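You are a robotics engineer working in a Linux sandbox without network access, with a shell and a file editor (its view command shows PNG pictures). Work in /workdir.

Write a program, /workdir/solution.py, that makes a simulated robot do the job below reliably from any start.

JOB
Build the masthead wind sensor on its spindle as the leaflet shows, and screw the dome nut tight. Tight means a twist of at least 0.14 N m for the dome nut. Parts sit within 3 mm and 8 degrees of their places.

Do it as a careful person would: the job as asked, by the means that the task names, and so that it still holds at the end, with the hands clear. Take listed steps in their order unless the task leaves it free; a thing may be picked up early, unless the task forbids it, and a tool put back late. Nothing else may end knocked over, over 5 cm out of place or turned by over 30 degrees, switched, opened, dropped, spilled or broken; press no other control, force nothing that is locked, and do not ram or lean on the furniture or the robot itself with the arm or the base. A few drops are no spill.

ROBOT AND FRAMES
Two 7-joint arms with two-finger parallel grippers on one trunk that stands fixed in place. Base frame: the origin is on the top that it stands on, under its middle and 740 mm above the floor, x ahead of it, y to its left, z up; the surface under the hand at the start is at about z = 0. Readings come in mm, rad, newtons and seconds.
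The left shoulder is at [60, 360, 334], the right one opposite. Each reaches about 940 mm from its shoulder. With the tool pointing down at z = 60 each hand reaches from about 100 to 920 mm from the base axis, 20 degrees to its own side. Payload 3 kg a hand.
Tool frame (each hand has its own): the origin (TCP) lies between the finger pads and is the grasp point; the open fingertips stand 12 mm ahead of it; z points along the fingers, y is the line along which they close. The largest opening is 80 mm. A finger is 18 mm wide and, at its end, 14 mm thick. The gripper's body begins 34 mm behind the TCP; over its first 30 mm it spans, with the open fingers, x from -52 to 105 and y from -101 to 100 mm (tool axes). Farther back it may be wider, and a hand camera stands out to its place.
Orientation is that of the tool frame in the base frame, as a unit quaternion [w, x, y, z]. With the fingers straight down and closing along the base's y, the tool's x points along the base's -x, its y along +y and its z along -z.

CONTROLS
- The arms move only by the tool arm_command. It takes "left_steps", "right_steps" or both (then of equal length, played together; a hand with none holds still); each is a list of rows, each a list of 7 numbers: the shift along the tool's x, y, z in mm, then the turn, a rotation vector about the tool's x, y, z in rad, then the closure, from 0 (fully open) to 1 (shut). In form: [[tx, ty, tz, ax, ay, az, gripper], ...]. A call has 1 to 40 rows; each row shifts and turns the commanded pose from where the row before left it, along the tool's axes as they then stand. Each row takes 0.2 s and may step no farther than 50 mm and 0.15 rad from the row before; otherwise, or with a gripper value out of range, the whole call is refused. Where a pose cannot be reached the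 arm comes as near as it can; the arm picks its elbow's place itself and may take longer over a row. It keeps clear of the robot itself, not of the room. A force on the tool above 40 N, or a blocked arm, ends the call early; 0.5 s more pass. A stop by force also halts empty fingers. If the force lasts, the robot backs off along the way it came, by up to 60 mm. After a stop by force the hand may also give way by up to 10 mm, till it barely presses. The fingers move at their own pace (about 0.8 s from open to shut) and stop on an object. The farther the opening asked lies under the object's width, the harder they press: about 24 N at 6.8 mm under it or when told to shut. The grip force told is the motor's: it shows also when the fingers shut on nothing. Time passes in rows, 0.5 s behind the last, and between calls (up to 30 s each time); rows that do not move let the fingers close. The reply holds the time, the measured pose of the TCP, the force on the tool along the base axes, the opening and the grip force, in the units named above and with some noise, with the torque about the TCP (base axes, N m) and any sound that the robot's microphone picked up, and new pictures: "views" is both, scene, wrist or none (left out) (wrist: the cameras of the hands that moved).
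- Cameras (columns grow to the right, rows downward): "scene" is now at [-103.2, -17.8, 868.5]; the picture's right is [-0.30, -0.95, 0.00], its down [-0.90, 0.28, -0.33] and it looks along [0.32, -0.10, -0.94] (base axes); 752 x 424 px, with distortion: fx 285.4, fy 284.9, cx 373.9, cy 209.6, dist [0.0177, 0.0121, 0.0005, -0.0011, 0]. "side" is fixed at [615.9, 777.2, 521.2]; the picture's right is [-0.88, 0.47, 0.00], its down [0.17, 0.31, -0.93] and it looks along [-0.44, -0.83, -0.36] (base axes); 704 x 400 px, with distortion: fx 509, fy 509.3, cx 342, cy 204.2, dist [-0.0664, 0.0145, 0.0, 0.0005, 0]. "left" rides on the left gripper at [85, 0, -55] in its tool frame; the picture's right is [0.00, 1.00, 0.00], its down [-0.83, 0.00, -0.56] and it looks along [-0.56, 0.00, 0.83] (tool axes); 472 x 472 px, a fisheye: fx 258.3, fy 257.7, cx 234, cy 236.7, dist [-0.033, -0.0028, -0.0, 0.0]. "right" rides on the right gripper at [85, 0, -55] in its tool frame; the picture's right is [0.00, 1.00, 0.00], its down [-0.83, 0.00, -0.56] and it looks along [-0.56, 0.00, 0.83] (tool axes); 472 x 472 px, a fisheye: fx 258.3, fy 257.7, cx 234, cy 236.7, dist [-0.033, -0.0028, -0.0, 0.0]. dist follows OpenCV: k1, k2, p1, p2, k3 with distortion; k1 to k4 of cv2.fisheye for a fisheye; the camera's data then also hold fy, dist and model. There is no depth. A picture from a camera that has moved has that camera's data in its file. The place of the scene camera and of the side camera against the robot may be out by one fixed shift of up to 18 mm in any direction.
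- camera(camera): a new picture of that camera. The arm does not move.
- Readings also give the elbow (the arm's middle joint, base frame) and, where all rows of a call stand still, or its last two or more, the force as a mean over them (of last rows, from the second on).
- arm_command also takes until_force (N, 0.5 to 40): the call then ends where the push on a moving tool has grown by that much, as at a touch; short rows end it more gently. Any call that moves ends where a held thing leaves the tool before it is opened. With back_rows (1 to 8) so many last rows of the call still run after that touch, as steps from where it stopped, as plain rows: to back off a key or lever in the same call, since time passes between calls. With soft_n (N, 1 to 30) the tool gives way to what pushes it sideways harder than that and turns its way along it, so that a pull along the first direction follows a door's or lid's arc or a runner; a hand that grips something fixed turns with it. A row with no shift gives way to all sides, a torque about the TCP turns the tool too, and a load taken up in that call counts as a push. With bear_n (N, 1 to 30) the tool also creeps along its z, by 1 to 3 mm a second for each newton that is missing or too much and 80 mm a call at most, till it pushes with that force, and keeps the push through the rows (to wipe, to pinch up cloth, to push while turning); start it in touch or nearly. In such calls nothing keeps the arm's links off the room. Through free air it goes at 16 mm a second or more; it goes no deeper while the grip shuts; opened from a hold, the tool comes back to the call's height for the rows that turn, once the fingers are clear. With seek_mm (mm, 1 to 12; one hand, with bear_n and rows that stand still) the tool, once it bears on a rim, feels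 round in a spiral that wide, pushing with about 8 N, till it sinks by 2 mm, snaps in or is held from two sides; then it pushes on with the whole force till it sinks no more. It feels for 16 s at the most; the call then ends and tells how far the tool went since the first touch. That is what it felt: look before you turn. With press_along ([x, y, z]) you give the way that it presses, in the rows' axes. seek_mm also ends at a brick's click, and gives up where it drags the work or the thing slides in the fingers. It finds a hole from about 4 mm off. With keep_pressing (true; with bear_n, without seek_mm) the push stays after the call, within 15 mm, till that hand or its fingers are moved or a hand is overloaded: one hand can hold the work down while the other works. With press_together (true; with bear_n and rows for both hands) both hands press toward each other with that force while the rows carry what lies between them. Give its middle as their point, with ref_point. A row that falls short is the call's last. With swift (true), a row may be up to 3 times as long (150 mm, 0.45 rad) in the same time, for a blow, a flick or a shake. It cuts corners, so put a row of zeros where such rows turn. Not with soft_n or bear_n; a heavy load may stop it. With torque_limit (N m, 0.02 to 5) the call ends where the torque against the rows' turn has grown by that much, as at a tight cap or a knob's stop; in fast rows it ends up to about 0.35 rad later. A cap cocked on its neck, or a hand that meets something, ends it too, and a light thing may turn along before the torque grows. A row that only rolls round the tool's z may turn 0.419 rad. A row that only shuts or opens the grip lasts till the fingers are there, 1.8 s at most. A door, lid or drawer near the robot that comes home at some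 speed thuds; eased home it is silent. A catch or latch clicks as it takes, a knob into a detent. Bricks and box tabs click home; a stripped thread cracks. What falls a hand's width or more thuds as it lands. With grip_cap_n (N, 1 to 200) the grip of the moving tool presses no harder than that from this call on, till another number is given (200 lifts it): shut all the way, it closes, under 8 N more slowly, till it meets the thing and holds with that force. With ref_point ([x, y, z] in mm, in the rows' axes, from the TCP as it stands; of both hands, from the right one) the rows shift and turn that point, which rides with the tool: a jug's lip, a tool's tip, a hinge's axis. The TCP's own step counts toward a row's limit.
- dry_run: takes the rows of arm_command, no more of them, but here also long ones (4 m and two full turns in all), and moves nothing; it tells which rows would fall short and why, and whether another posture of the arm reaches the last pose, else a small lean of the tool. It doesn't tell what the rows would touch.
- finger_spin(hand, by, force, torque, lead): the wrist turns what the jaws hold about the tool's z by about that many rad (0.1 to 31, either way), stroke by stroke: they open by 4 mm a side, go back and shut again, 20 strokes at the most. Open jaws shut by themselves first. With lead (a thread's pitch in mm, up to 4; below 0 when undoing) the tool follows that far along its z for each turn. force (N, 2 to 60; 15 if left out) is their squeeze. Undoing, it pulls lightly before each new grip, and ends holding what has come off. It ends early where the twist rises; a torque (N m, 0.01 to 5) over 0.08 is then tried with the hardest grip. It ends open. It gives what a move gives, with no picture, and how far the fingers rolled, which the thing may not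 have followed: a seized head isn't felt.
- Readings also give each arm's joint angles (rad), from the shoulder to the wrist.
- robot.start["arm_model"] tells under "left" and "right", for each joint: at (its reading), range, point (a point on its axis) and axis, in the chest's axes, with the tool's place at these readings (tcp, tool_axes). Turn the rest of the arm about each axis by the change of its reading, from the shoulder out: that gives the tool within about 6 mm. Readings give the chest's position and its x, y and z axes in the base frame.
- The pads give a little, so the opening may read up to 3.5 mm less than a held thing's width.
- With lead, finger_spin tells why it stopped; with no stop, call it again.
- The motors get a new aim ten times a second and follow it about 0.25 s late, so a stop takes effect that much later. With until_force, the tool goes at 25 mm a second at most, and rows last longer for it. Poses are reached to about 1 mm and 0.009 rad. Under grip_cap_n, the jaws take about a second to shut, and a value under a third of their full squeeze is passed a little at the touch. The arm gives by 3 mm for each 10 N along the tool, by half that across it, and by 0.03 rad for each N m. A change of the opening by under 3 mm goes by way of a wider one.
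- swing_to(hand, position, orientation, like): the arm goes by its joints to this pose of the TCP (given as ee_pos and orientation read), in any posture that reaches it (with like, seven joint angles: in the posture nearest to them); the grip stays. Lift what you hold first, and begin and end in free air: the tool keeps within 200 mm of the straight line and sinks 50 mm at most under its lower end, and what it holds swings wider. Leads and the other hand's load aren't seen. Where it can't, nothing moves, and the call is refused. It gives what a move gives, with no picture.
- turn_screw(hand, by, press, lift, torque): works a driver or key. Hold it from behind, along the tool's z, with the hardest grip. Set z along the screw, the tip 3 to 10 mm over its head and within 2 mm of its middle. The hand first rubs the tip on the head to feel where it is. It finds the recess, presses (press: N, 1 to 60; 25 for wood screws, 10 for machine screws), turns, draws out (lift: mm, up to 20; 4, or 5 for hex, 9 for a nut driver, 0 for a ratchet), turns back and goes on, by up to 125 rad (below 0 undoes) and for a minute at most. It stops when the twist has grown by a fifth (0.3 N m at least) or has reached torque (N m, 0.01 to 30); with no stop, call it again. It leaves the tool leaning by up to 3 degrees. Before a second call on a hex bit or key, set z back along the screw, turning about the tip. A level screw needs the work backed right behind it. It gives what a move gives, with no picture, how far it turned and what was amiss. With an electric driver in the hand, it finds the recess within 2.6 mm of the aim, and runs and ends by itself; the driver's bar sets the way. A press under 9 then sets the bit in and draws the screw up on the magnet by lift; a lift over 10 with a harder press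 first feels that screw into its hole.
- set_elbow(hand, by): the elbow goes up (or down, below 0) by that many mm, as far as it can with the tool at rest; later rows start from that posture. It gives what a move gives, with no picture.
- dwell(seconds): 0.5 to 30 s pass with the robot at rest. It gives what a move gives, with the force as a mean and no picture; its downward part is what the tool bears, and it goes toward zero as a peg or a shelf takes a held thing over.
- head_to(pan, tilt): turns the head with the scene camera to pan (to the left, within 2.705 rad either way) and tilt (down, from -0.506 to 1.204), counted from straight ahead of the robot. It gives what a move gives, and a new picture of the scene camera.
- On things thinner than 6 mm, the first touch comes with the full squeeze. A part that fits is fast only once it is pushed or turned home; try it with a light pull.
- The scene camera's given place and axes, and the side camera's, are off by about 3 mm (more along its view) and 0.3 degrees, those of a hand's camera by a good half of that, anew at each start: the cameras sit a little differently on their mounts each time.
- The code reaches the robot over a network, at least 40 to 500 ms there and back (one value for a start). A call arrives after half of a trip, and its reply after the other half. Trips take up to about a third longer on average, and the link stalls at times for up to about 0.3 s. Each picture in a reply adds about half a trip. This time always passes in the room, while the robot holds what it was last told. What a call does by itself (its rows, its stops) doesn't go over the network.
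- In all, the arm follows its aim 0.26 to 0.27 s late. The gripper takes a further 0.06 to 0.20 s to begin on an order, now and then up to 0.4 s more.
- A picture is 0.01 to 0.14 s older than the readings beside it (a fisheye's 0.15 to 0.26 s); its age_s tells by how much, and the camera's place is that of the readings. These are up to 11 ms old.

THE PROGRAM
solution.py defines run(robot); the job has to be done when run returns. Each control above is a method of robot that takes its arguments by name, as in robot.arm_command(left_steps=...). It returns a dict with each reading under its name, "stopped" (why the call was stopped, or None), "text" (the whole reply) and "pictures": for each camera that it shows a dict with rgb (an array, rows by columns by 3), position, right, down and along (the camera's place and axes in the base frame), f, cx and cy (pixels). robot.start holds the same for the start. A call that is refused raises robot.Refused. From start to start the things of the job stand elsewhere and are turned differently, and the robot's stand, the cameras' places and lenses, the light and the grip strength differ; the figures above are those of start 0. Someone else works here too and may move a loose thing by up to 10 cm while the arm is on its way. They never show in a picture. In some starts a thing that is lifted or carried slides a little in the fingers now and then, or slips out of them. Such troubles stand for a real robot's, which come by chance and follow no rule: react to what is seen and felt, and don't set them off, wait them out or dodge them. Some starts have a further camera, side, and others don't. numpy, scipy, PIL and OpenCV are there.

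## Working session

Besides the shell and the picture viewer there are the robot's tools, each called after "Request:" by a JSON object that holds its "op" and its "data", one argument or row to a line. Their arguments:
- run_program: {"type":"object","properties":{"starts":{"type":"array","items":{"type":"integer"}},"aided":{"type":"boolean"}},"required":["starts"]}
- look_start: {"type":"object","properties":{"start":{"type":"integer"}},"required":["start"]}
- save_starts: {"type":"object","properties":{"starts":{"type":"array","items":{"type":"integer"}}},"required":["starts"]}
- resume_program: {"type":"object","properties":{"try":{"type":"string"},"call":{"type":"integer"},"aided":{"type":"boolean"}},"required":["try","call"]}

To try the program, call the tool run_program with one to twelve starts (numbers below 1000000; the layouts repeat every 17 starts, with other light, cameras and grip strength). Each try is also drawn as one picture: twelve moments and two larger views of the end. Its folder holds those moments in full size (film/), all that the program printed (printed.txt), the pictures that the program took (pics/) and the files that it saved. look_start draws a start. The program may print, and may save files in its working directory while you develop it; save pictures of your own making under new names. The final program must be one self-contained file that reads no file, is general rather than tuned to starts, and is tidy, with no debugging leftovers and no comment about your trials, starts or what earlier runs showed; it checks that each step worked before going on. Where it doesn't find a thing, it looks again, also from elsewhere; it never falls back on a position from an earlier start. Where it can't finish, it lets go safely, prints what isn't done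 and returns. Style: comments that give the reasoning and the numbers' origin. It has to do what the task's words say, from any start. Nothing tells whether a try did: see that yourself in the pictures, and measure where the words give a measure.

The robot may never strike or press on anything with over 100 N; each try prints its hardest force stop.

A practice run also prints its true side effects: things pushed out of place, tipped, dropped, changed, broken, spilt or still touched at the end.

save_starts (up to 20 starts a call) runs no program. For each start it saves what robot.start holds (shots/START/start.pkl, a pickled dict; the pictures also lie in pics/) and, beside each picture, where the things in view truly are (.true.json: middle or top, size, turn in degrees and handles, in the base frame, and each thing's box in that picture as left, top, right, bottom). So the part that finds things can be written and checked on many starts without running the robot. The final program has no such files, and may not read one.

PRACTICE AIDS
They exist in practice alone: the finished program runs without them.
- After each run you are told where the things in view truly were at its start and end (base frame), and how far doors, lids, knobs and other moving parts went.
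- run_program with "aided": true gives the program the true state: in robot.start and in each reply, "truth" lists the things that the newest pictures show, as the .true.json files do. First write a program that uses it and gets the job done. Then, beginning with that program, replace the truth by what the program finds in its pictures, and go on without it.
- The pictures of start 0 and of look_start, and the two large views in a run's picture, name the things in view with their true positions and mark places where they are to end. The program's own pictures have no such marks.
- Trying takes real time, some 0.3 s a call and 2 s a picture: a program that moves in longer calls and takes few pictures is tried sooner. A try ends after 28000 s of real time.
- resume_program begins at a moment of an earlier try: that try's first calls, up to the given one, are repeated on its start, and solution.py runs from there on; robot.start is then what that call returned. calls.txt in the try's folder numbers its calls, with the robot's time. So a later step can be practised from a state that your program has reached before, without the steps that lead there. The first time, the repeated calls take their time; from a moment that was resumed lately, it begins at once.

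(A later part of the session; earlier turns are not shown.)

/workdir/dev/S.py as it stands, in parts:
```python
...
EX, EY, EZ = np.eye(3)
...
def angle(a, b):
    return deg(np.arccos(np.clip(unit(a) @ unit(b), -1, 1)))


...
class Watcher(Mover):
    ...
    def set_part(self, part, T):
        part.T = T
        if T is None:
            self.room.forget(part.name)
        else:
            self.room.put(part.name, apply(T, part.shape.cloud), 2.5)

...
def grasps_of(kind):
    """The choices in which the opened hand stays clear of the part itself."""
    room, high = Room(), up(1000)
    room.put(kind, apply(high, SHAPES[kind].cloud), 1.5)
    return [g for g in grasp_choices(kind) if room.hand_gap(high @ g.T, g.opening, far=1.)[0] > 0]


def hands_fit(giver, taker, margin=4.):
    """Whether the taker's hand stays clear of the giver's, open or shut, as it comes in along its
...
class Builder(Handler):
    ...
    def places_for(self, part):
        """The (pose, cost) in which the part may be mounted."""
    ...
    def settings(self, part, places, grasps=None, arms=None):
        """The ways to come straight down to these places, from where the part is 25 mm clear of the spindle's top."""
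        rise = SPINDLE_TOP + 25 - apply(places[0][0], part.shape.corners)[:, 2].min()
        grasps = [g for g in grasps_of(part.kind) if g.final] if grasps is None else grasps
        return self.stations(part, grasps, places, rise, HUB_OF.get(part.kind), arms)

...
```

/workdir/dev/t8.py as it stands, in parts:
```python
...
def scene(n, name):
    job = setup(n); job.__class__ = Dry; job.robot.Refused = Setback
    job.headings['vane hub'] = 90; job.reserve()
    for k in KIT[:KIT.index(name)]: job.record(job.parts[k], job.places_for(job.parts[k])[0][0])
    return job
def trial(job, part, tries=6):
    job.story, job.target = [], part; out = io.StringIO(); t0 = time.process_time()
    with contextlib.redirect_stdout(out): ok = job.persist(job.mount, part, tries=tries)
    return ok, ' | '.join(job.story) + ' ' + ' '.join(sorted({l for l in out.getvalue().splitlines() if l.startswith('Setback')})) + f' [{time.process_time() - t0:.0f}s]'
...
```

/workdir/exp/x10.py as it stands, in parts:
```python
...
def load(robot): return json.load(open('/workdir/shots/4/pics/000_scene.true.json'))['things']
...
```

View /workdir/runs/035_start67/film.png

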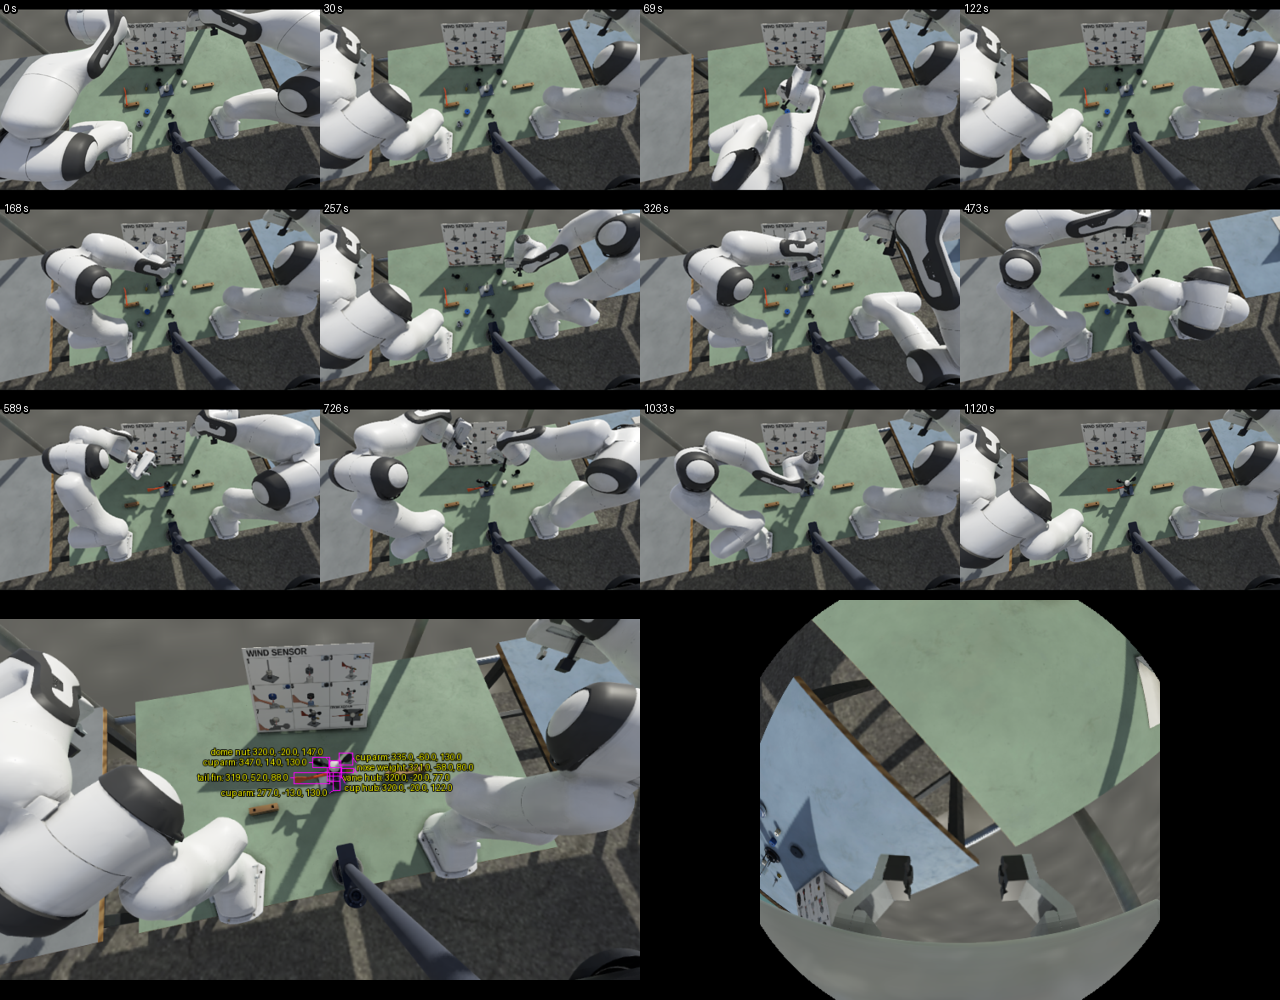

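```bash
cd /workdir/dev; ls fail_4[34]*; cat /tmp/b.txt | cut -c1-200; cat > t14.py <<'E'
from t8 import *
n, name, T0 = pickle.load(open(sys.argv[1], 'rb'))
job = scene(n, name); part = job.parts[name]; job.set_part(part, T0)
print(trial(job, part, 2)); print(part.T.round(2))
picks = job.picks(part)
lean = lambda g: round(float(np.sign(g.T[2, 0]) * angle(g.T[:3, 2], -EZ)))
print(collections.Counter((p.arm.name, lean(p.grasp), round(p.cost, 1)) for p in picks))
S = job.settings(part, job.places_for(part)); print(collections.Counter((p.arm.name, round(p.cost, 1)) for p in S))
fin = [g for g in grasps_of(part.kind) if g.final]
for l, g in {lean(p.grasp): p.grasp for p in picks}.items(): print(l, sum(hands_fit(g, t) for t in fin))
E
python3 t14.py $(ls fail_44*dome2.pkl | head -1)
```

```text
fail_43_11_cup 0.pkl
fail_44_3_dome2.pkl
ok   L11 spacer collar rest0 at [202.  51.] rel [-68.  71.] r1.7(l42 w38)-r1.0(l42 w38)  [7s]
ok   L2  spacer collar rest1 at [288.  16.] rel [-32.  36.] turn 45 r0.2(l0 w8) | r2.0(l33 w38)-r0.7(l58 w38)  [25s]
ok   L7  dome nut      rest0 at [302. 168.] rel [-18.  88.] l7.3(l42 w36)-l2.5(l42 w36) aside | l0.4(l0 w36)-l0.7(l0 w36)  [19s]
ok   L16 dome nut      rest1 at [ 363. -116.] rel [ 43. -96.] r1.0(l42 w36)>l0.3(l0 w36)  [6s]
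ok   L1  dome nut      rest2 at [ 389. -103.] rel [ 69. -83.] r1.4(l48 w36)>l0.3(l0 w36)  [6s]
ok   L15 spacer collar rest0 at [278.   9.] rel [-42. -71.] l0.8(l42 w38)-l0.9(l42 w38)  [7s]
ok   L9  spacer collar rest1 at [402. -53.] rel [ 82. -33.] r0.8(l32 w38)>l1.0(l42 w38)  [14s]
ok   L7  dome nut      rest0 at [401.  21.] rel [ 81. -59.] r0.9(l35 w36)-r1.7(l35 w36) aside | r0.3(l0 w36)-r0.5(l0 w36)  [27s]
ok   L2  dome nut      rest1 at [333.  25.] rel [13. 45.] turn 75 r0.2(l0 w7) | shove l12.4(l27 w0) | turn 45 r0.2(l0 w7) | r2.3(l42 w36)>l0.3(l0 w36)  [57s]
ok   L15 dome nut      rest2 at [359.  57.] rel [ 39. -23.] l2.3(l49 w36)>r0.5(l0 w36)  [6s]
ok   L3  spacer collar rest0 at [305. 126.] rel [-15.  46.] turn 60 r0.5(l0 w8) | r3.1(l35 w38)-r4.0(l35 w38)  [11s]
ok   L14 spacer collar rest1 at [309. 229.] rel [39. 99.] l3.4(l32 w38)-l1.3(l58 w38)  [7s]
ok   L6  dome nut      rest0 at [244.  43.] rel [-76. -37.] r1.1(l35 w36)-r2.4(l35 w36) aside | r1.2(l0 w36)-r0.5(l0 w36)  [18s]
ok   L12 dome nut      rest1 at [178.  85.] rel [-92.  55.] r3.3(l42 w36)>l0.4(l0 w36)  [5s]
ok   L3  dome nut      rest2 at [355. -10.] rel [ 35. -90.] r1.3(l48 w36)>l0.5(l0 w36)  [5s]
ok   L14 spacer collar rest0 at [279. 222.] rel [ 9. 92.] l1.5(l42 w38)-l0.9(l42 w38)  [3s]
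ok   L13 spacer collar rest1 at [387.  15.] rel [ 67. -15.] shove r9.4(l27 w0) | l3.4(l32 w38)-l0.7(l58 w38)  [22s]
ok   L1  dome nut      rest0 at [380.  -1.] rel [60. 19.] l1.8(l30 w36)-l2.4(l30 w36) aside | l0.5(l0 w36)-l0.3(l0 w36)  [19s]
ok   L5  dome nut      rest1 at [244. -17.] rel [-76. -47.] r0.9(l42 w36)>l0.2(l0 w36)  [5s]
FAIL L14 dome nut      rest2 at [339.  61.] rel [ 69. -69.] turn 45 r0.6(l0 w7) | r1.0(l32 w36)-r1.5(l32 w36) aside | r0.8(l32 w36)-r1.5(l32 w36) aside | r0.8(l32 w36)-r1.5(l32 w36) aside | r0.8(l32 w
ok   L6  spacer collar rest0 at [257.  -0.] rel [-63. -80.] l0.3(l42 w38)-l1.0(l42 w38)  [6s]
ok   L5  spacer collar rest1 at [313. -47.] rel [ -7. -77.] r1.4(l48 w38)>l0.7(l58 w38)  [10s]
ok   L10 dome nut      rest0 at [385.  43.] rel [ 65. -37.] r1.8(l30 w36)-r2.6(l30 w36) aside | r0.6(l0 w36)-r0.5(l0 w36)  [18s]
ok   L14 dome nut      rest1 at [265.  54.] rel [ -5. -76.] l1.5(l42 w36)>r0.7(l0 w36)  [5s]
ok   L8  dome nut      rest2 at [264.  22.] rel [-56.  92.] turn 120 r0.3(l0 w7) | l1.5(l48 w36)>r0.4(l0 w36)  [9s]
ok   L1  spacer collar rest0 at [385.  49.] rel [65. 69.] l0.2(l42 w38)-l1.0(l42 w38)  [5s]
ok   L0  spacer collar rest1 at [147.  54.] rel [-73.  74.] turn 45 r0.3(l0 w8) | shove r9.4(l0 w0) | l4.6(l32 w38)-l0.7(l58 w38)  [33s]
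ok   L3  dome nut      rest0 at [362. 158.] rel [42. 78.] l2.1(l30 w36)-l2.2(l30 w36) aside | r0.2(l0 w36)-r0.5(l0 w36)  [18s]
ok   L12 dome nut      rest1 at [222. 102.] rel [-48.  72.] r1.8(l42 w36)>l0.4(l0 w36)  [5s]
ok   L16 dome nut      rest2 at [342.  68.] rel [22. 88.] l1.8(l48 w36)-l2.1(l48 w36) aside | l1.9(l48 w36)>r0.2(l0 w36)  [21s]
(False, 'turn 45 r0.6(l0 w7) | r1.0(l32 w36)-r1.5(l32 w36) aside  [17s]')
[[ -0.5    0.    -0.87 357.75]
 [ -0.87  -0.     0.5  -64.48]
 [  0.     1.     0.    21.2 ]
 [  0.     0.     0.     1.  ]]
Counter({('right', -90, np.float64(0.9)): 2, ('left', 90, np.float64(1.0)): 2, ('right', 90, np.float64(1.1)): 2, ('left', -90, np.float64(1.3)): 2, ('right', 122, np.float64(0.8)): 1, ('right', -58, np.float64(0.9)): 1, ('right', 90, np.float64(1.0)): 1, ('right', -90, np.float64(1.0)): 1, ('left', 90, np.float64(1.1)): 1, ('left', 122, np.float64(1.2)): 1, ('right', 122, np.float64(1.3)): 1, ('left', -58, np.float64(1.3)): 1, ('left', -90, np.float64(1.4)): 1, ('right', -58, np.float64(1.5)): 1, ('left', 122, np.float64(1.8)): 1, ('left', -58, np.float64(1.9)): 1, ('right', -42, np.float64(1.9)): 1, ('left', -42, np.float64(2.4)): 1, ('right', 58, np.float64(2.8)): 1, ('left', 58, np.float64(3.0)): 1, ('left', 58, np.float64(3.6)): 1})
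Counter({('right', np.float64(0.9)): 99, ('left', np.float64(1.6)): 81, ('right', np.float64(1.0)): 54, ('left', np.float64(1.7)): 54, ('left', np.float64(1.9)): 54, ('left', np.float64(1.5)): 45, ('right', np.float64(1.2)): 36, ('left', np.float64(2.0)): 36, ('right', np.float64(0.7)): 27, ('right', np.float64(1.1)): 27, ('right', np.float64(1.3)): 27, ('right', np.float64(1.5)): 27, ('right', np.float64(0.8)): 18, ('left', np.float64(1.3)): 18, ('left', np.float64(1.8)): 18, ('left', np.float64(1.4)): 9, ('right', np.float64(1.6)): 9, ('left', np.float64(2.1)): 9})
122 0
-90 0
-58 0
90 0
-42 0
58 0
```

```bash
cd /workdir; ls; wc -l src/*.py
```

```text
build.py
dev
exp
pics
runs
shots
solution.py
src
start0
v
   104 src/a_geom.py
   172 src/b_shapes.py
   262 src/c_sight.py
   380 src/d_arm.py
   241 src/e_look.py
   251 src/f_hands.py
   157 src/g_carry.py
   505 src/h_job.py
  2072 total
```

```bash
cd /workdir; cat src/a_geom.py src/b_shapes.py
```

```text
import collections
import functools
import heapq

import cv2
import numpy as np
from scipy.spatial import cKDTree
from scipy.spatial.transform import Rotation

# ---------------------------------------------------------------------------------------------
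# Poses: 4 x 4 matrices, in mm and rad
# ---------------------------------------------------------------------------------------------
rad, deg, norm = np.radians, np.degrees, np.linalg.norm
EX, EY, EZ = np.eye(3)


def unit(v):
    v = np.asarray(v, float)
    return v / (norm(v, axis=-1, keepdims=True) + 1e-12)


def rot(v):
    return cv2.Rodrigues(np.asarray(v, float))[0]


def rotvec(R):
    return Rotation.from_matrix(R).as_rotvec()


def pose(R, p=(0, 0, 0)):
    T = np.eye(4)
    T[:3, :3], T[:3, 3] = R, p
    return T


def shift(x, y, z):
    return pose(np.eye(3), (x, y, z))


def up(height):
    return shift(0, 0, height)


def turn(axis, degrees):
    return pose(rot(np.asarray(axis, float) * rad(degrees)))


def twist(v):
    return pose(rot(v[3:]), v[:3])


def inv(T):
    return pose(T[:3, :3].T, -T[:3, :3].T @ T[:3, 3])


def apply(T, points):
    return np.asarray(points, float) @ T[:3, :3].T + T[:3, 3]


def heading(v):
    return deg(np.arctan2(v[1], v[0]))


def wrap(a, period=360.):
    return (a + period / 2) % period - period / 2


def angle(a, b):
    return deg(np.arccos(np.clip(unit(a) @ unit(b), -1, 1)))


def swivel(a, b):
    """The smallest turn that takes direction a to direction b."""
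    return turn(unit(np.cross(a, b) + 1e-9 * EX), angle(a, b))


def apart(A, B, point=(0, 0, 0)):
    """How far a point of a thing lies apart in two poses (mm), and the angle between them (degrees)."""
    return norm(apply(A, point) - apply(B, point)), deg(norm(rotvec(A[:3, :3].T @ B[:3, :3])))


def about(point, T):
    return shift(*point) @ T @ shift(*-np.asarray(point, float))


def box_cloud(x, y, z, step):
    grid = [np.linspace(a, b, max(2, int(np.ceil((b - a) / step)) + 1)) for a, b in (x, y, z)]
    P = np.stack(np.meshgrid(*grid, indexing='ij'), -1)
    inner = np.zeros(P.shape[:3], bool)
    inner[1:-1, 1:-1, 1:-1] = True
    return P[~inner]


def tube_cloud(a, b, radius, step):
    a, b = np.asarray(a, float), np.asarray(b, float)
    R = swivel(EZ, b - a)[:3, :3]

    def ring(r):
        t = np.linspace(0, 2 * np.pi, max(4, int(np.ceil(2 * np.pi * r / step))), endpoint=False)
        return r * np.c_[np.cos(t), np.sin(t), 0 * t] @ R.T
    wall = [ring(radius) + c for c in np.linspace(a, b, int(np.ceil(norm(b - a) / step)) + 1)]
    return np.vstack(wall + [ring(r) + c for r in np.arange(radius - step, 0, -step) for c in (a, b)])


# ---------------------------------------------------------------------------------------------
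# Shapes: each thing is a few convex solids. Their edges are fitted to the pictures, and points
# on their skins are what the hands keep clear of.
# ---------------------------------------------------------------------------------------------
class Solid:
    """A convex solid lofted through rings of points. One ring alone is an outline on a face."""

    def __init__(self, rings, colour=None, crease=25):
        rings = np.asarray(rings, float)
        count, after = rings.shape[1], np.roll(rings, -1, 1)
        self.rings, self.colour, self.crease = rings, colour, crease
        self.corners, self.flat = rings.reshape(-1, 3), len(rings) == 1
        mid = self.corners.mean(0)
        cap = unit(np.cross(rings[0] - rings[0].mean(0), after[0] - rings[0].mean(0)).sum(0))
        if self.flat:
            a, b = rings[0], after[0]
            n1 = n2 = np.tile(cap, (count, 1))
            outward = unit(np.cross(b - a, cap))
        else:
            side = unit(np.cross(after[1:] - rings[:-1], rings[1:] - after[:-1]))
            side *= np.sign(((rings[:-1] - mid) * side).sum(-1))[..., None]
            cap = cap * np.sign((rings[0, 0] - mid) @ cap)
            faces = np.concatenate([np.tile(cap, (1, count, 1)), side, np.tile(-cap, (1, count, 1))])
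            a, b, n1, n2 = [np.concatenate(pair).reshape(-1, 3) for pair in (
                (rings, rings[:-1]), (after, rings[1:]), (faces[:-1], side), (faces[1:], np.roll(side, 1, 1)))]
            outward = unit(n1 + n2)
            self.normals = np.vstack([side.reshape(-1, 3), cap, -cap])
            self.offsets = (self.normals * np.vstack([rings[:-1].reshape(-1, 3), rings[0, 0], rings[-1, 0]])).sum(1)
            self.mid, self.reach = mid, norm(self.corners - mid, axis=1).max()
        # A sample every 1.5 mm is one every 3 px in a close picture.
        length = norm(b - a, axis=1)
        n = np.maximum(1, np.round(length / 1.5)).astype(int)
        i = np.repeat(np.arange(len(n)), n)
        along = (np.arange(len(i)) - np.repeat(np.cumsum(n) - n, n) + 0.5) / n[i]
        sharp = self.flat | ((n1 * n2).sum(1) < np.cos(rad(crease)))
        self.samples = (a[i] + (b - a)[i] * along[:, None], ((b - a) / n[:, None])[i], n1[i], n2[i], outward[i],
                        sharp[i], np.full(len(i), self.flat and colour == 'hole'))

    def moved(self, T):
        return Solid(apply(T, self.rings), self.colour, self.crease)

    def hides(self, eye, points):
        hidden = np.zeros(len(points), bool)
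        if self.flat:
            return hidden
        near = np.flatnonzero(norm(np.cross(unit(points - eye), self.mid - eye), axis=1) < self.reach)
        a = points[near] @ self.normals.T - self.offsets + 0.05
        b = self.normals @ eye - self.offsets + 0.05
        t = a / (a - b + 1e-12)
        enter = np.where((a > 0) & (b <= 0), t, 0).max(1, initial=0)
        leave = np.where((a <= 0) & (b > 0), t, 1).min(1, initial=1)
        hidden[near] = (enter < leave) & ~((a > 0) & (b > 0)).any(1)
        return hidden


def block(x, y, z, colour):
    return Solid([[(x[0], y[0], h), (x[1], y[0], h), (x[1], y[1], h), (x[0], y[1], h)] for h in z], colour)


def lathe(profile, colour, T=np.eye(4), sides=36, crease=25):
    a = np.arange(sides) * 2 * np.pi / sides
    return Solid(apply(T, [np.c_[r * np.cos(a), r * np.sin(a), np.full(sides, h)] for r, h in profile]), colour, crease)


class Shape:
    def __init__(self, *solids):
        self.solids = solids
        self.points, self.step, self.n1, self.n2, self.outward, self.sharp, self.hole = [
            np.concatenate(c) for c in zip(*(s.samples for s in solids))]
        self.owner = np.concatenate([np.full(len(s.samples[0]), i) for i, s in enumerate(solids)])
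        self.corners = np.vstack([s.corners for s in solids])
        self.mid = (self.corners.min(0) + self.corners.max(0)) / 2
        skin = np.vstack([self.corners, self.points])
        self.cloud = skin[np.unique(np.round(skin / 3), axis=0, return_index=True)[1]]

    def edges_seen(self, eye):
        """The samples on the contour, and on creases whose two faces both show."""
        to_eye = unit(eye - self.points)
        f1, f2 = (self.n1 * to_eye).sum(1), (self.n2 * to_eye).sum(1)
        i = np.flatnonzero(((f1 > 0) != (f2 > 0)) | (self.sharp & (f1 > 0.15) & (f2 > 0.15)))
        for k, solid in enumerate(self.solids):
            i = i[(self.owner[i] == k) | ~solid.hides(eye, self.points[i])]
        return i


# The kit's sizes, measured in close pictures. A round part has its origin in the middle of its
# underside. A pegged part has it at the root of its peg, with x along its bar and z up, so that
# it is seated when its origin lies in the mouth of a socket.
HUB_RADIUS, HUB_DECK, HUB_HEIGHT, COLLAR_HEIGHT = 21.5, 19.7, 28.8, 16.
SOCKET_RADIUS = 13.7          # from the spindle to the middle of a socket
PEG_LENGTH = 14.
HOUSING_TOP, SPINDLE_TOP = 62., 148.
CUP_MIDDLE = np.array([42.75, 3.85, 4.1])
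CUP_RADIUS = 19.


def hub_shape(sockets, colour):
    mouth = [(SOCKET_RADIUS + x, y, HUB_DECK) for x, y in ((-5.8, -4.9), (5.8, -4.9), (5.8, 4.9), (-5.8, 4.9))]
    return Shape(lathe([(HUB_RADIUS, 0), (HUB_RADIUS, HUB_DECK)], colour),
                 lathe([(7.7, HUB_DECK), (7.7, HUB_HEIGHT)], colour, sides=24),
                 lathe([(4.2, HUB_HEIGHT)], 'hole', sides=16), lathe([(4.6, 0)], 'hole', turn(EX, 180), sides=16),
                 *[Solid([apply(turn(EZ, 360 * k / sockets), mouth)], 'hole') for k in range(sockets)])


def cup_shape():
    T = shift(*CUP_MIDDLE) @ turn(EX, -90)      # the cup opens toward the part's y
    a = rad([84, 70, 56, 42, 28, 14, 0])
    return Shape(block((-4.4, 24.5), (-3.6, 3.6), (0, 7.7), 'black'), block((-4.4, 4.4), (-3.6, 3.6), (-14, 0), 'black'),
                 lathe(CUP_RADIUS * np.c_[np.cos(a), -np.sin(a)], 'black', T, sides=30), lathe([(17.3, 0)], 'hole', T))


def nose_shape():
    bullet = [(7.2, 25.9), (7.3, 28.4), (7.2, 40.2), (4.5, 46.9), (1.7, 52.3)]
    return Shape(block((-4.4, 25.9), (-4, 4), (0, 7.2), 'grey'), block((-4.4, 4.4), (-4, 4), (-14.4, 0), 'grey'),
                 lathe(bullet, 'yellow', shift(0, 0, 3.5) @ turn(EY, 90), sides=20, crease=50))


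def fin_shape():
    blade = [(70.5, -2.7), (112.2, -18.6), (120.9, -18.6), (120.9, 37), (108.5, 37), (70.5, 9)]
    return Shape(block((-4.4, 76.3), (-4, 4), (0, 7), 'orange'), block((-4.4, 4.4), (-4, 4), (-14.4, 0), 'orange'),
                 Solid([[(x, y, z) for x, z in blade] for y in (-1.2, 1.2)], 'orange'))


SHAPES = {
    'vane hub': hub_shape(2, 'grey'), 'cup hub': hub_shape(3, 'black'),
    'nose weight': nose_shape(), 'tail fin': fin_shape(), 'cup arm': cup_shape(),
    'spacer collar': Shape(lathe([(18.9, 0), (18.9, COLLAR_HEIGHT)], 'blue'), lathe([(4.2, COLLAR_HEIGHT)], 'hole', sides=16),
                           lathe([(4.2, 0)], 'hole', turn(EX, 180), sides=16)),
    'dome nut': Shape(lathe([(18.2, 0), (18.2, 12.5), (15.1, 17.9)], 'white'), lathe([(4.2, 0)], 'hole', turn(EX, 180), sides=16)),
}
ROUND = ('vane hub', 'spacer collar', 'cup hub', 'dome nut')
SOCKETS = {'vane hub': 2, 'cup hub': 3}
BASE = Shape(Solid([[(x, y, 4.7) for x, y in ((-42, -50), (42, -50), (42, 50), (-42, 50))]]),
             lathe([(18.2, 36.5), (19.2, 37.5), (19.2, HOUSING_TOP - 1.8), (17.7, HOUSING_TOP - 0.3)], 'white', crease=60),
             lathe([(3.95, HOUSING_TOP), (3.95, SPINDLE_TOP - 1.5), (3.1, SPINDLE_TOP - 0.2)], 'grey', sides=20, crease=80))
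# The two wooden racks, and the leaflet: a 420 mm wide sheet that leans back by 30 degrees on its prop.
RACKS = [Shape(block((-11, 11), (-half, half), (0, 22), 'wood')) for half in (50, 80)]
LEAFLET = Shape(Solid([[(0, y, 0), (193, y, 0), (152, y, 263)] for y in (-210, 210)], 'paper'))


def lying(shape, R):
    """The pose in which a shape, turned by R, rests on the bench with its middle over the origin."""
    return shift(*-apply(R, shape.mid)[:2], -apply(R, shape.corners)[:, 2].min()) @ R


# The ways in which each part comes to rest, the usual one first. The fin's is in its rack.
RESTS = {kind: [lying(SHAPES[kind], R) for R in turns] for kind, turns in {
    'vane hub': (turn(EX, 0), turn(EX, 180), turn(EX, 147), turn(EX, 90)),
    'cup hub': (turn(EX, 0), turn(EX, 180), turn(EX, 147), turn(EX, 90)),
    'spacer collar': (turn(EX, 0), turn(EX, 90)),
    'dome nut': (turn(EX, 0), turn(EX, 180), turn(EX, 90)),
    'cup arm': (turn(EY, -14) @ turn(EX, 88), turn(EX, -90)),
    'nose weight': (turn(EY, 16.5), turn(EY, -1) @ turn(EX, 79), turn(EY, -1) @ turn(EX, -79)),
    'tail fin': (turn(EY, 2.3), turn(EX, 90), turn(EX, -90))}.items()}
RESTS['tail fin'][0][2, 3] = 26.7


def laid_flat(kind, T):
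    """Pose T, put into the way of resting that is nearest to it."""
    mid, upright = SHAPES[kind].mid, T[2, :3]
    if kind in ROUND:       # only the slant of its axis counts
        rest = min(RESTS[kind], key=lambda R: abs(R[2, 2] - upright[2]))
        upright = np.r_[unit(upright[:2] + 1e-9) * norm(rest[2, :2]), rest[2, 2]]
    else:
        rest = min(RESTS[kind], key=lambda R: angle(R[2, :3], upright))
        upright = rest[2, :3]
    R = swivel(T[:3, :3] @ upright, EZ) @ pose(T[:3, :3])
    return shift(*apply(T, mid)[:2], apply(rest, mid)[2]) @ R @ shift(*-mid)


def socket_turns(kind, T):
    return [T @ turn(EZ, a) for a in range(0, 360 // SOCKETS[kind], 20)]
```

```bash
cd /workdir; cat src/c_sight.py
```

```text
# ---------------------------------------------------------------------------------------------
# The gripper's own shape (tool frame), measured with the other hand's camera
# ---------------------------------------------------------------------------------------------
DOWN = np.diag([-1., 1., -1., 1.])
CAMERA = pose(np.array([[0, 1, 0], [-0.8268, 0, -0.5624], [-0.5624, 0, 0.8268]]).T, (85, 0, -55))


def hand_boxes(opening):
    """Middles and half sizes of the boxes that make up a gripper."""
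    w = opening / 2
    boxes = [((-19, 19), (-103, 103), (-107, -34)),                                # body
             ((-44, 44), (-44, 44), (-160, -92)), ((-20, 20), (-103, 103), (-150, -107)),   # flange, handle
             ((-53, -19), (-16, 16), (-83, -42)),                                  # the box on its back
             ((19, 50), (-5, 5), (-97, -79)), ((50, 80), (-5, 5), (-86, -68)),     # the camera's strut
             ((73, 110), (-14, 14), (-88, -49))]                                   # the camera
    for s in (1, -1):                                                              # a finger, from its pad up
        boxes += [((-9, 9), (s * w, s * (w + 14)), (-9, 12)), ((-10, 10), (s * (w + 8), s * (w + 21)), (-16, -4)),
                  ((-10.5, 10.5), (s * (w + 12), s * (w + 27)), (-34, -14))]
    boxes = np.array(boxes, float)
    return boxes.mean(2), np.abs(boxes[..., 1] - boxes[..., 0]) / 2


def hand_hides(T, opening, eye, points, grow=0.):
    mid, half = hand_boxes(opening)
    a, b = apply(inv(T), eye), apply(inv(T), points)
    keep = (np.abs(a - mid) > half + 6).any(1)          # a camera isn't hidden by its own housing
    d = (b - a)[:, None] + 1e-9
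    t1, t2 = (mid[keep] - half[keep] - grow - a) / d, (mid[keep] + half[keep] + grow - a) / d
    enter, leave = np.minimum(t1, t2).max(2), np.maximum(t1, t2).min(2)
    return ((enter < leave) & (leave > 0) & (enter < 1)).any(1)


def eye_pose(point, azimuth, elevation, distance, roll=0.):
    """The tool pose from which the hand's camera looks at the point along that way (degrees)."""
    a, e = rad(azimuth), rad(elevation)
    look, right = np.array([np.cos(a) * np.cos(e), np.sin(a) * np.cos(e), -np.sin(e)]), np.array([-np.sin(a), np.cos(a), 0])
    return pose(np.stack([right, np.cross(look, right), look], 1), point - distance * look) @ turn(EZ, roll) @ inv(CAMERA)


# ---------------------------------------------------------------------------------------------
# Fitting shapes to the edges in the hand cameras' pictures
# ---------------------------------------------------------------------------------------------
class View:
    def __init__(self, picture, mount, seat, grippers, links=()):
        self.rgb, self.grippers, self.links = np.ascontiguousarray(picture['rgb']), grippers, links
        self.mount, self.seat, self.T = mount, seat, mount @ twist(seat)
        self.focal, self.centre = np.array([picture['f'], picture['fy']]), np.array([picture['cx'], picture['cy']])
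        self.dist = np.asarray(picture['dist'], float)
        # Grey parts are as bright as the bench, so colour differences count as edges too.
        r, g, b = np.moveaxis(self.rgb.astype(np.float32) / 255, 2, 0)
        self.tones = np.dstack([(r + g + b) / 3, 1.5 * (g - (r + b) / 2), r - b])

    def lens(self, P):
        r = np.hypot(P[..., 0], P[..., 1]) + 1e-9
        theta = np.arctan2(r, P[..., 2])
        gain = theta * np.polyval([*self.dist[3::-1], 1], theta ** 2) / r
        return P[..., :2] * gain[..., None] * self.focal + self.centre

    def project(self, points):
        return self.lens(apply(inv(self.T), points))

    def shows(self, points, blockers=()):
        """Which points are inside the fisheye's circle and not behind an arm or a known thing."""
        uv, eye = self.project(points), self.T[:3, 3]
        ok = (norm(uv - self.centre, axis=1) < 0.56 * len(self.rgb)) & (uv > 5).all(1) & (uv < len(self.rgb) - 6).all(1)
        for T, opening in self.grippers:
            ok[ok] = ~hand_hides(T, opening, eye, points[ok], 0.7)
        sight = points - eye
        for middle, radius in self.links:       # the balls round the links are a little too large
            along = np.clip(sight @ (middle - eye) / (sight * sight).sum(1), 0, 1)
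            ok &= norm(eye + along[:, None] * sight - middle, axis=1) > 0.85 * radius
        for shape, T in blockers:
            for solid in shape.solids:
                ok[ok] = ~solid.hides(apply(inv(T), eye), apply(inv(T), points[ok]))
        return ok

    def colours(self):
        """How far each pixel has each of the kit's colours (0 to 1). Log ratios against the green bench
        close by cancel shade and colour cast. The bounds lie between the values measured on the things."""
        def ramp(x, zero, one):
            return np.clip((x - zero) / (one - zero), 0, 1)

        def blur(image):
            small = cv2.resize(image, None, fx=0.25, fy=0.25, interpolation=cv2.INTER_AREA)
            return cv2.resize(sum(w * cv2.GaussianBlur(small, (0, 0), s) for s, w in ((1.5, 1), (5, 0.1), (15, 0.01))), image.shape[::-1])
        r, g, b = np.moveaxis(np.log(cv2.GaussianBlur(self.rgb.astype(np.float32), (0, 0), 0.7) + 8), 2, 0)
        green, warm, light = g - (r + b) / 2, r - b, (r + g + b) / 3
        likely = (green > 0.07) & (green < 0.35) & (np.abs(warm) < 0.4) & (light > 3.6)
        usual = np.median(np.c_[green[likely], warm[likely]], 0) if likely.sum() > 2000 else (0.14, 0.)
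        green = green / np.float32(usual[0])
        bench = np.exp(-((green - 1) / 0.3) ** 2) * (np.abs(warm - usual[1]) < 0.3) * (light > 3.5) + np.float32(1e-6)
        warm, light = [x - blur(x * bench) / blur(bench) for x in (warm, light)]
        plain = ramp(green, 0.7, 0.45) * ramp(warm, 0.35, 0.2) * ramp(warm, -0.8, -0.55)
        return {'bench': ramp(green, 0.45, 0.75) * ramp(green, 1.8, 1.5) * ramp(np.abs(warm), 0.35, 0.2) * ramp(light, -1.2, -0.9),
                'plain': plain, 'black': ramp(light, -0.5, -0.9) * ramp(green, 1.1, 0.7) * ramp(np.abs(warm), 0.7, 0.5),
                'grey': plain * ramp(light, -1.3, -0.7) * np.maximum(ramp(light, 0.5, 0.25), ramp(warm, -0.01, -0.06)),
                'white': plain * ramp(light, 0.1, 0.4) * ramp(warm, -0.12, -0.05), 'blue': ramp(warm, -0.55, -0.9),
                'yellow': ramp(warm, 0.25, 0.6) * ramp(green, 1., 1.6), 'orange': ramp(warm, 0.3, 0.7) * ramp(green, 0.3, -0.2),
                'wood': ramp(warm, 0.25, 0.45) * ramp(green, -0.3, 0.1) * ramp(green, 1.6, 1.2)}


def read(image, uv):
    uv = uv.astype(np.float32)
    return cv2.remap(image, uv[..., 0], uv[..., 1], cv2.INTER_CUBIC, borderMode=cv2.BORDER_REPLICATE)


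class Edges:
    """For each edge sample of a shape, the edges of a picture within `reach` px across it."""

    def __init__(self, view, shape, T, reach, blockers):
        i = shape.edges_seen(apply(inv(T), view.T[:3, 3]))
        i = i[view.shows(apply(T, shape.points[i]), blockers)]
        self.count = len(i)
        if not self.count:
            return
        C = inv(view.T) @ T
        self.P = apply(C, shape.points[i])
        uv = view.lens(self.P)
        slope = np.stack([view.lens(self.P + 0.01 * e) - uv for e in np.eye(3)], 2) / 0.01
        step, outward = [np.einsum('nij,nj->ni', slope, v[i] @ C[:3, :3].T) for v in (shape.step, shape.outward)]
        along = unit(step)
        across = along[:, ::-1] * [-1, 1]
        across *= np.where((outward * across).sum(1) < 0, -1, 1)[:, None]
        self.pull = np.einsum('ni,nij->nj', across, slope)      # px across the edge for each mm
        self.span, self.owner = np.minimum(norm(step, axis=1), 4), shape.owner[i]
        offsets = np.arange(-reach - 1.5, reach + 1.6, 0.5)
        line = uv[:, None] + offsets[:, None] * across[:, None]
        profile = sum(read(view.tones, line + a * along[:, None]) for a in (-1.2, 0, 1.2)) / 3
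        rise = profile[:, 3:] - profile[:, :-3]
        size = norm(rise, axis=2)
        a, b, c = size[:, :-2], size[:, 1:-1], size[:, 2:]
        self.at = offsets[1:-4] + 0.75 + 0.25 * np.clip((a - c) / np.minimum(a - 2 * b + c, -1e-9), -1, 1)
        # A step counts against the brightness around it, so that black parts and shade aren't lost.
        contrast = b / (0.12 + (profile[:, 4:-1, 0] + profile[:, 1:-4, 0]) / 2)
        peak = (b >= a) & (b > c) & (~shape.hole[i, None] | (rise[:, 1:-1, 0] > 0))
        self.sure = peak * contrast ** 2 / (contrast ** 2 + 0.07 ** 2)
        self.worth = self.sure * (0.35 + 0.65 * np.minimum(contrast / 0.35, 1))

    def choose(self, moved, spread):
        """Each sample's distance to its likeliest edge, and that edge's weight."""
        miss = self.at - moved[:, None]
        like = self.worth / (1 + (miss / spread) ** 2) ** 2
        best = np.arange(self.count), like.argmax(1)
        return miss[best], like[best] * self.span / 2

    def support(self, moved):
        return (self.sure * np.exp(-0.5 * ((self.at - moved[:, None]) / 0.9) ** 2)).max(1)


COARSE = ((10, 4.), (7, 2.5), (4, 1.5), (2, 0.8))       # (search reach, tolerance) in px, round by round
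FINE = ((4, 1.5), (2, 0.8), (2, 0.6))


def fit(shape, T, views, sigma, rounds=COARSE, blockers=(), camera=None, axes=np.eye(3)):
    """Refine the pose T, which is believed to within sigma (mm along the three axes, degrees round
    them). Returns the pose and the share of the shape's edges that the pictures bear out. With
    `camera` (a 6-vector, changed in place) the camera's seat on its hand is fitted as well."""
    # The seat is off by about 2 mm (more along the view) and 0.2 degrees.
    weight = np.diag(1 / np.r_[sigma[:3], rad(sigma[3:]), [2, 2, 3, *rad([0.2] * 3)] if camera is not None else [1e-6] * 6] ** 2)
    for corner in (np.s_[:3, :3], np.s_[3:6, 3:6]):
        weight[corner] = axes @ weight[corner] @ axes.T
    first, mid, score = T, apply(T, shape.mid), 0.
    for reach, spread in rounds:
        centre, found = apply(T, shape.mid), []
        for view in views:
            if camera is not None:
                view.T = view.mount @ twist(camera)
            e = Edges(view, shape, T, reach, blockers)
            if e.count:
                pull = e.pull @ view.T[:3, :3].T
                found.append((e, np.c_[pull, np.cross(apply(view.T, e.P) - centre, pull), -e.pull, -np.cross(e.P, e.pull)]))
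        if sum(e.count for e, _ in found) < 15:
            return T, 0.
        drift = np.r_[centre - mid, rotvec(T[:3, :3] @ first[:3, :3].T), np.zeros(6) if camera is None else camera]
        x = np.zeros(12)
        for _ in range(6):
            H, g = weight, -weight @ (drift + x)
            for e, J in found:
                miss, w = e.choose(J @ x, spread)
                H, g = H + J.T @ (J * w[:, None]), g + J.T @ (w * miss)
            x = x + np.linalg.solve(H, g)
        T = shift(*x[:3]) @ about(centre, pose(rot(x[3:6]))) @ T
        if camera is not None:
            camera += x[6:]
        score = sum(e.support(J @ x) @ e.span for e, J in found) / sum(e.span.sum() for e, _ in found)
    return T, score


def evidence(shape, T, views, blockers):
    """The length of edge (px) that the pictures bear out, beyond the 30 % that any pose gets by chance.
    Unlike the share, it doesn't favour a pose that hides most of the shape."""
    return sum((e.support(np.zeros(e.count)) - 0.3) @ e.span for e in (Edges(v, shape, T, 2, blockers) for v in views) if e.count)


def best_fit(shape, guesses, views, sigma, blockers=(), rounds=COARSE, axes=np.eye(3)):
    T = max((fit(shape, G, views, sigma, rounds, blockers, axes=axes)[0] for G in guesses), key=lambda T: evidence(shape, T, views, blockers))
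    return fit(shape, T, views, sigma, FINE, blockers, axes=axes)


# ---------------------------------------------------------------------------------------------
# Finding things: the pictures' colours are laid out on a plan of the bench, and a thing's
# outline from above is tried at every place and turn
# ---------------------------------------------------------------------------------------------
class BenchPlan:
    CELL = 2.

    def __init__(self, views, low, high, blockers=()):
        self.views, self.low, self.blockers, self.layers = views, np.asarray(low, float), blockers, {}
        self.grid = np.dstack(np.meshgrid(*[np.arange(a, b, self.CELL) for a, b in zip(low, high)]))
        self.free = np.ones(self.grid.shape[:2], np.float32)        # not taken up by a known thing
        for x, y, radius in ((0, 0, 58), (60, 360, 82), (60, -360, 82)):      # the camera stand and the arms' feet
            self.free *= norm(self.grid - (x, y), axis=2) > radius

    def layer(self, colour, height):
        """The colour's share at that height. Near and steep views count most: they smear least."""
        height = 8 * round(height / 8)
        if height not in self.layers:
            P = np.dstack([self.grid, np.full(self.free.shape, height)]).astype(np.float32)
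            coarse, seen = P[2::4, 2::4], []
            for view in self.views:
                d = view.T[:3, 3] - coarse
                weight = view.shows(coarse.reshape(-1, 3), self.blockers).reshape(d.shape[:2]) * (300 * d[..., 2] / (d * d).sum(2)) ** 3
                seen.append((view, view.project(P), cv2.resize(weight.astype(np.float32), self.free.shape[::-1])))
            total = sum(w for _, _, w in seen) + 1e-4
            self.layers[height] = functools.cache(lambda c: sum(read(view.colours[c], uv) * w for view, uv, w in seen) / total)
        return self.free * self.layers[height](colour)

    def outline(self, solids, T, size, origin):
        mask = np.zeros(size, np.uint8)
        for solid in solids:
            corners = (apply(T, solid.corners)[:, :2] - origin) / self.CELL
            cv2.fillConvexPoly(mask, cv2.convexHull(np.round(16 * corners).astype(np.int32)), 1, shift=4)
        return mask

    def take_out(self, shape, T):
        self.free *= 1 - self.outline(shape.solids, T, self.free.shape, self.low)

    def candidates(self, solids, rest, turns, count):
        """The best (score, pose) of a thing that rests so: by the share of each solid's colour within
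        its outline, less that share in a rim 8 mm wide. Bench in the rim counts for it."""
        corners, groups = np.vstack([apply(rest, s.corners) for s in solids]), {}
        n, height = int(norm(corners[:, :2], axis=1).max() / self.CELL) + 6, (corners[:, 2].min() + corners[:, 2].max()) / 2
        for solid in solids:
            if not solid.flat:
                groups.setdefault(solid.colour, []).append(solid)
        scores = np.zeros((len(turns), *self.free.shape), np.float32)
        for colour, group in groups.items():
            layer = self.layer(colour, height) - 0.5 * self.layer('bench', height)
            for score, a in zip(scores, turns):
                masks = np.array([self.outline([s], turn(EZ, a) @ rest, (2 * n + 1,) * 2, -n * self.CELL) for s in group])
                wide, near = [cv2.dilate(masks.max(0), cv2.getStructuringElement(cv2.MORPH_ELLIPSE, (w, w))) for w in (9, 3)]
                kernel = (masks / masks.sum((1, 2), keepdims=True)).mean(0) - (wide - near) / (wide - near).sum()
                score += cv2.filter2D(layer, -1, kernel.astype(np.float32), borderType=cv2.BORDER_CONSTANT) / len(groups)
        found = []
        for _ in range(count):
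            k, row, column = np.unravel_index(scores.argmax(), scores.shape)
            found.append((scores[k, row, column] / 1.5, shift(*self.grid[row, column], 0) @ turn(EZ, turns[k]) @ rest))
            # The next one has to lie 20 mm or 40 degrees from this one.
            scores[np.abs(wrap(np.asarray(turns) - turns[k])) < 40, max(0, row - 10):row + 11, max(0, column - 10):column + 11] = -1
        return found
```

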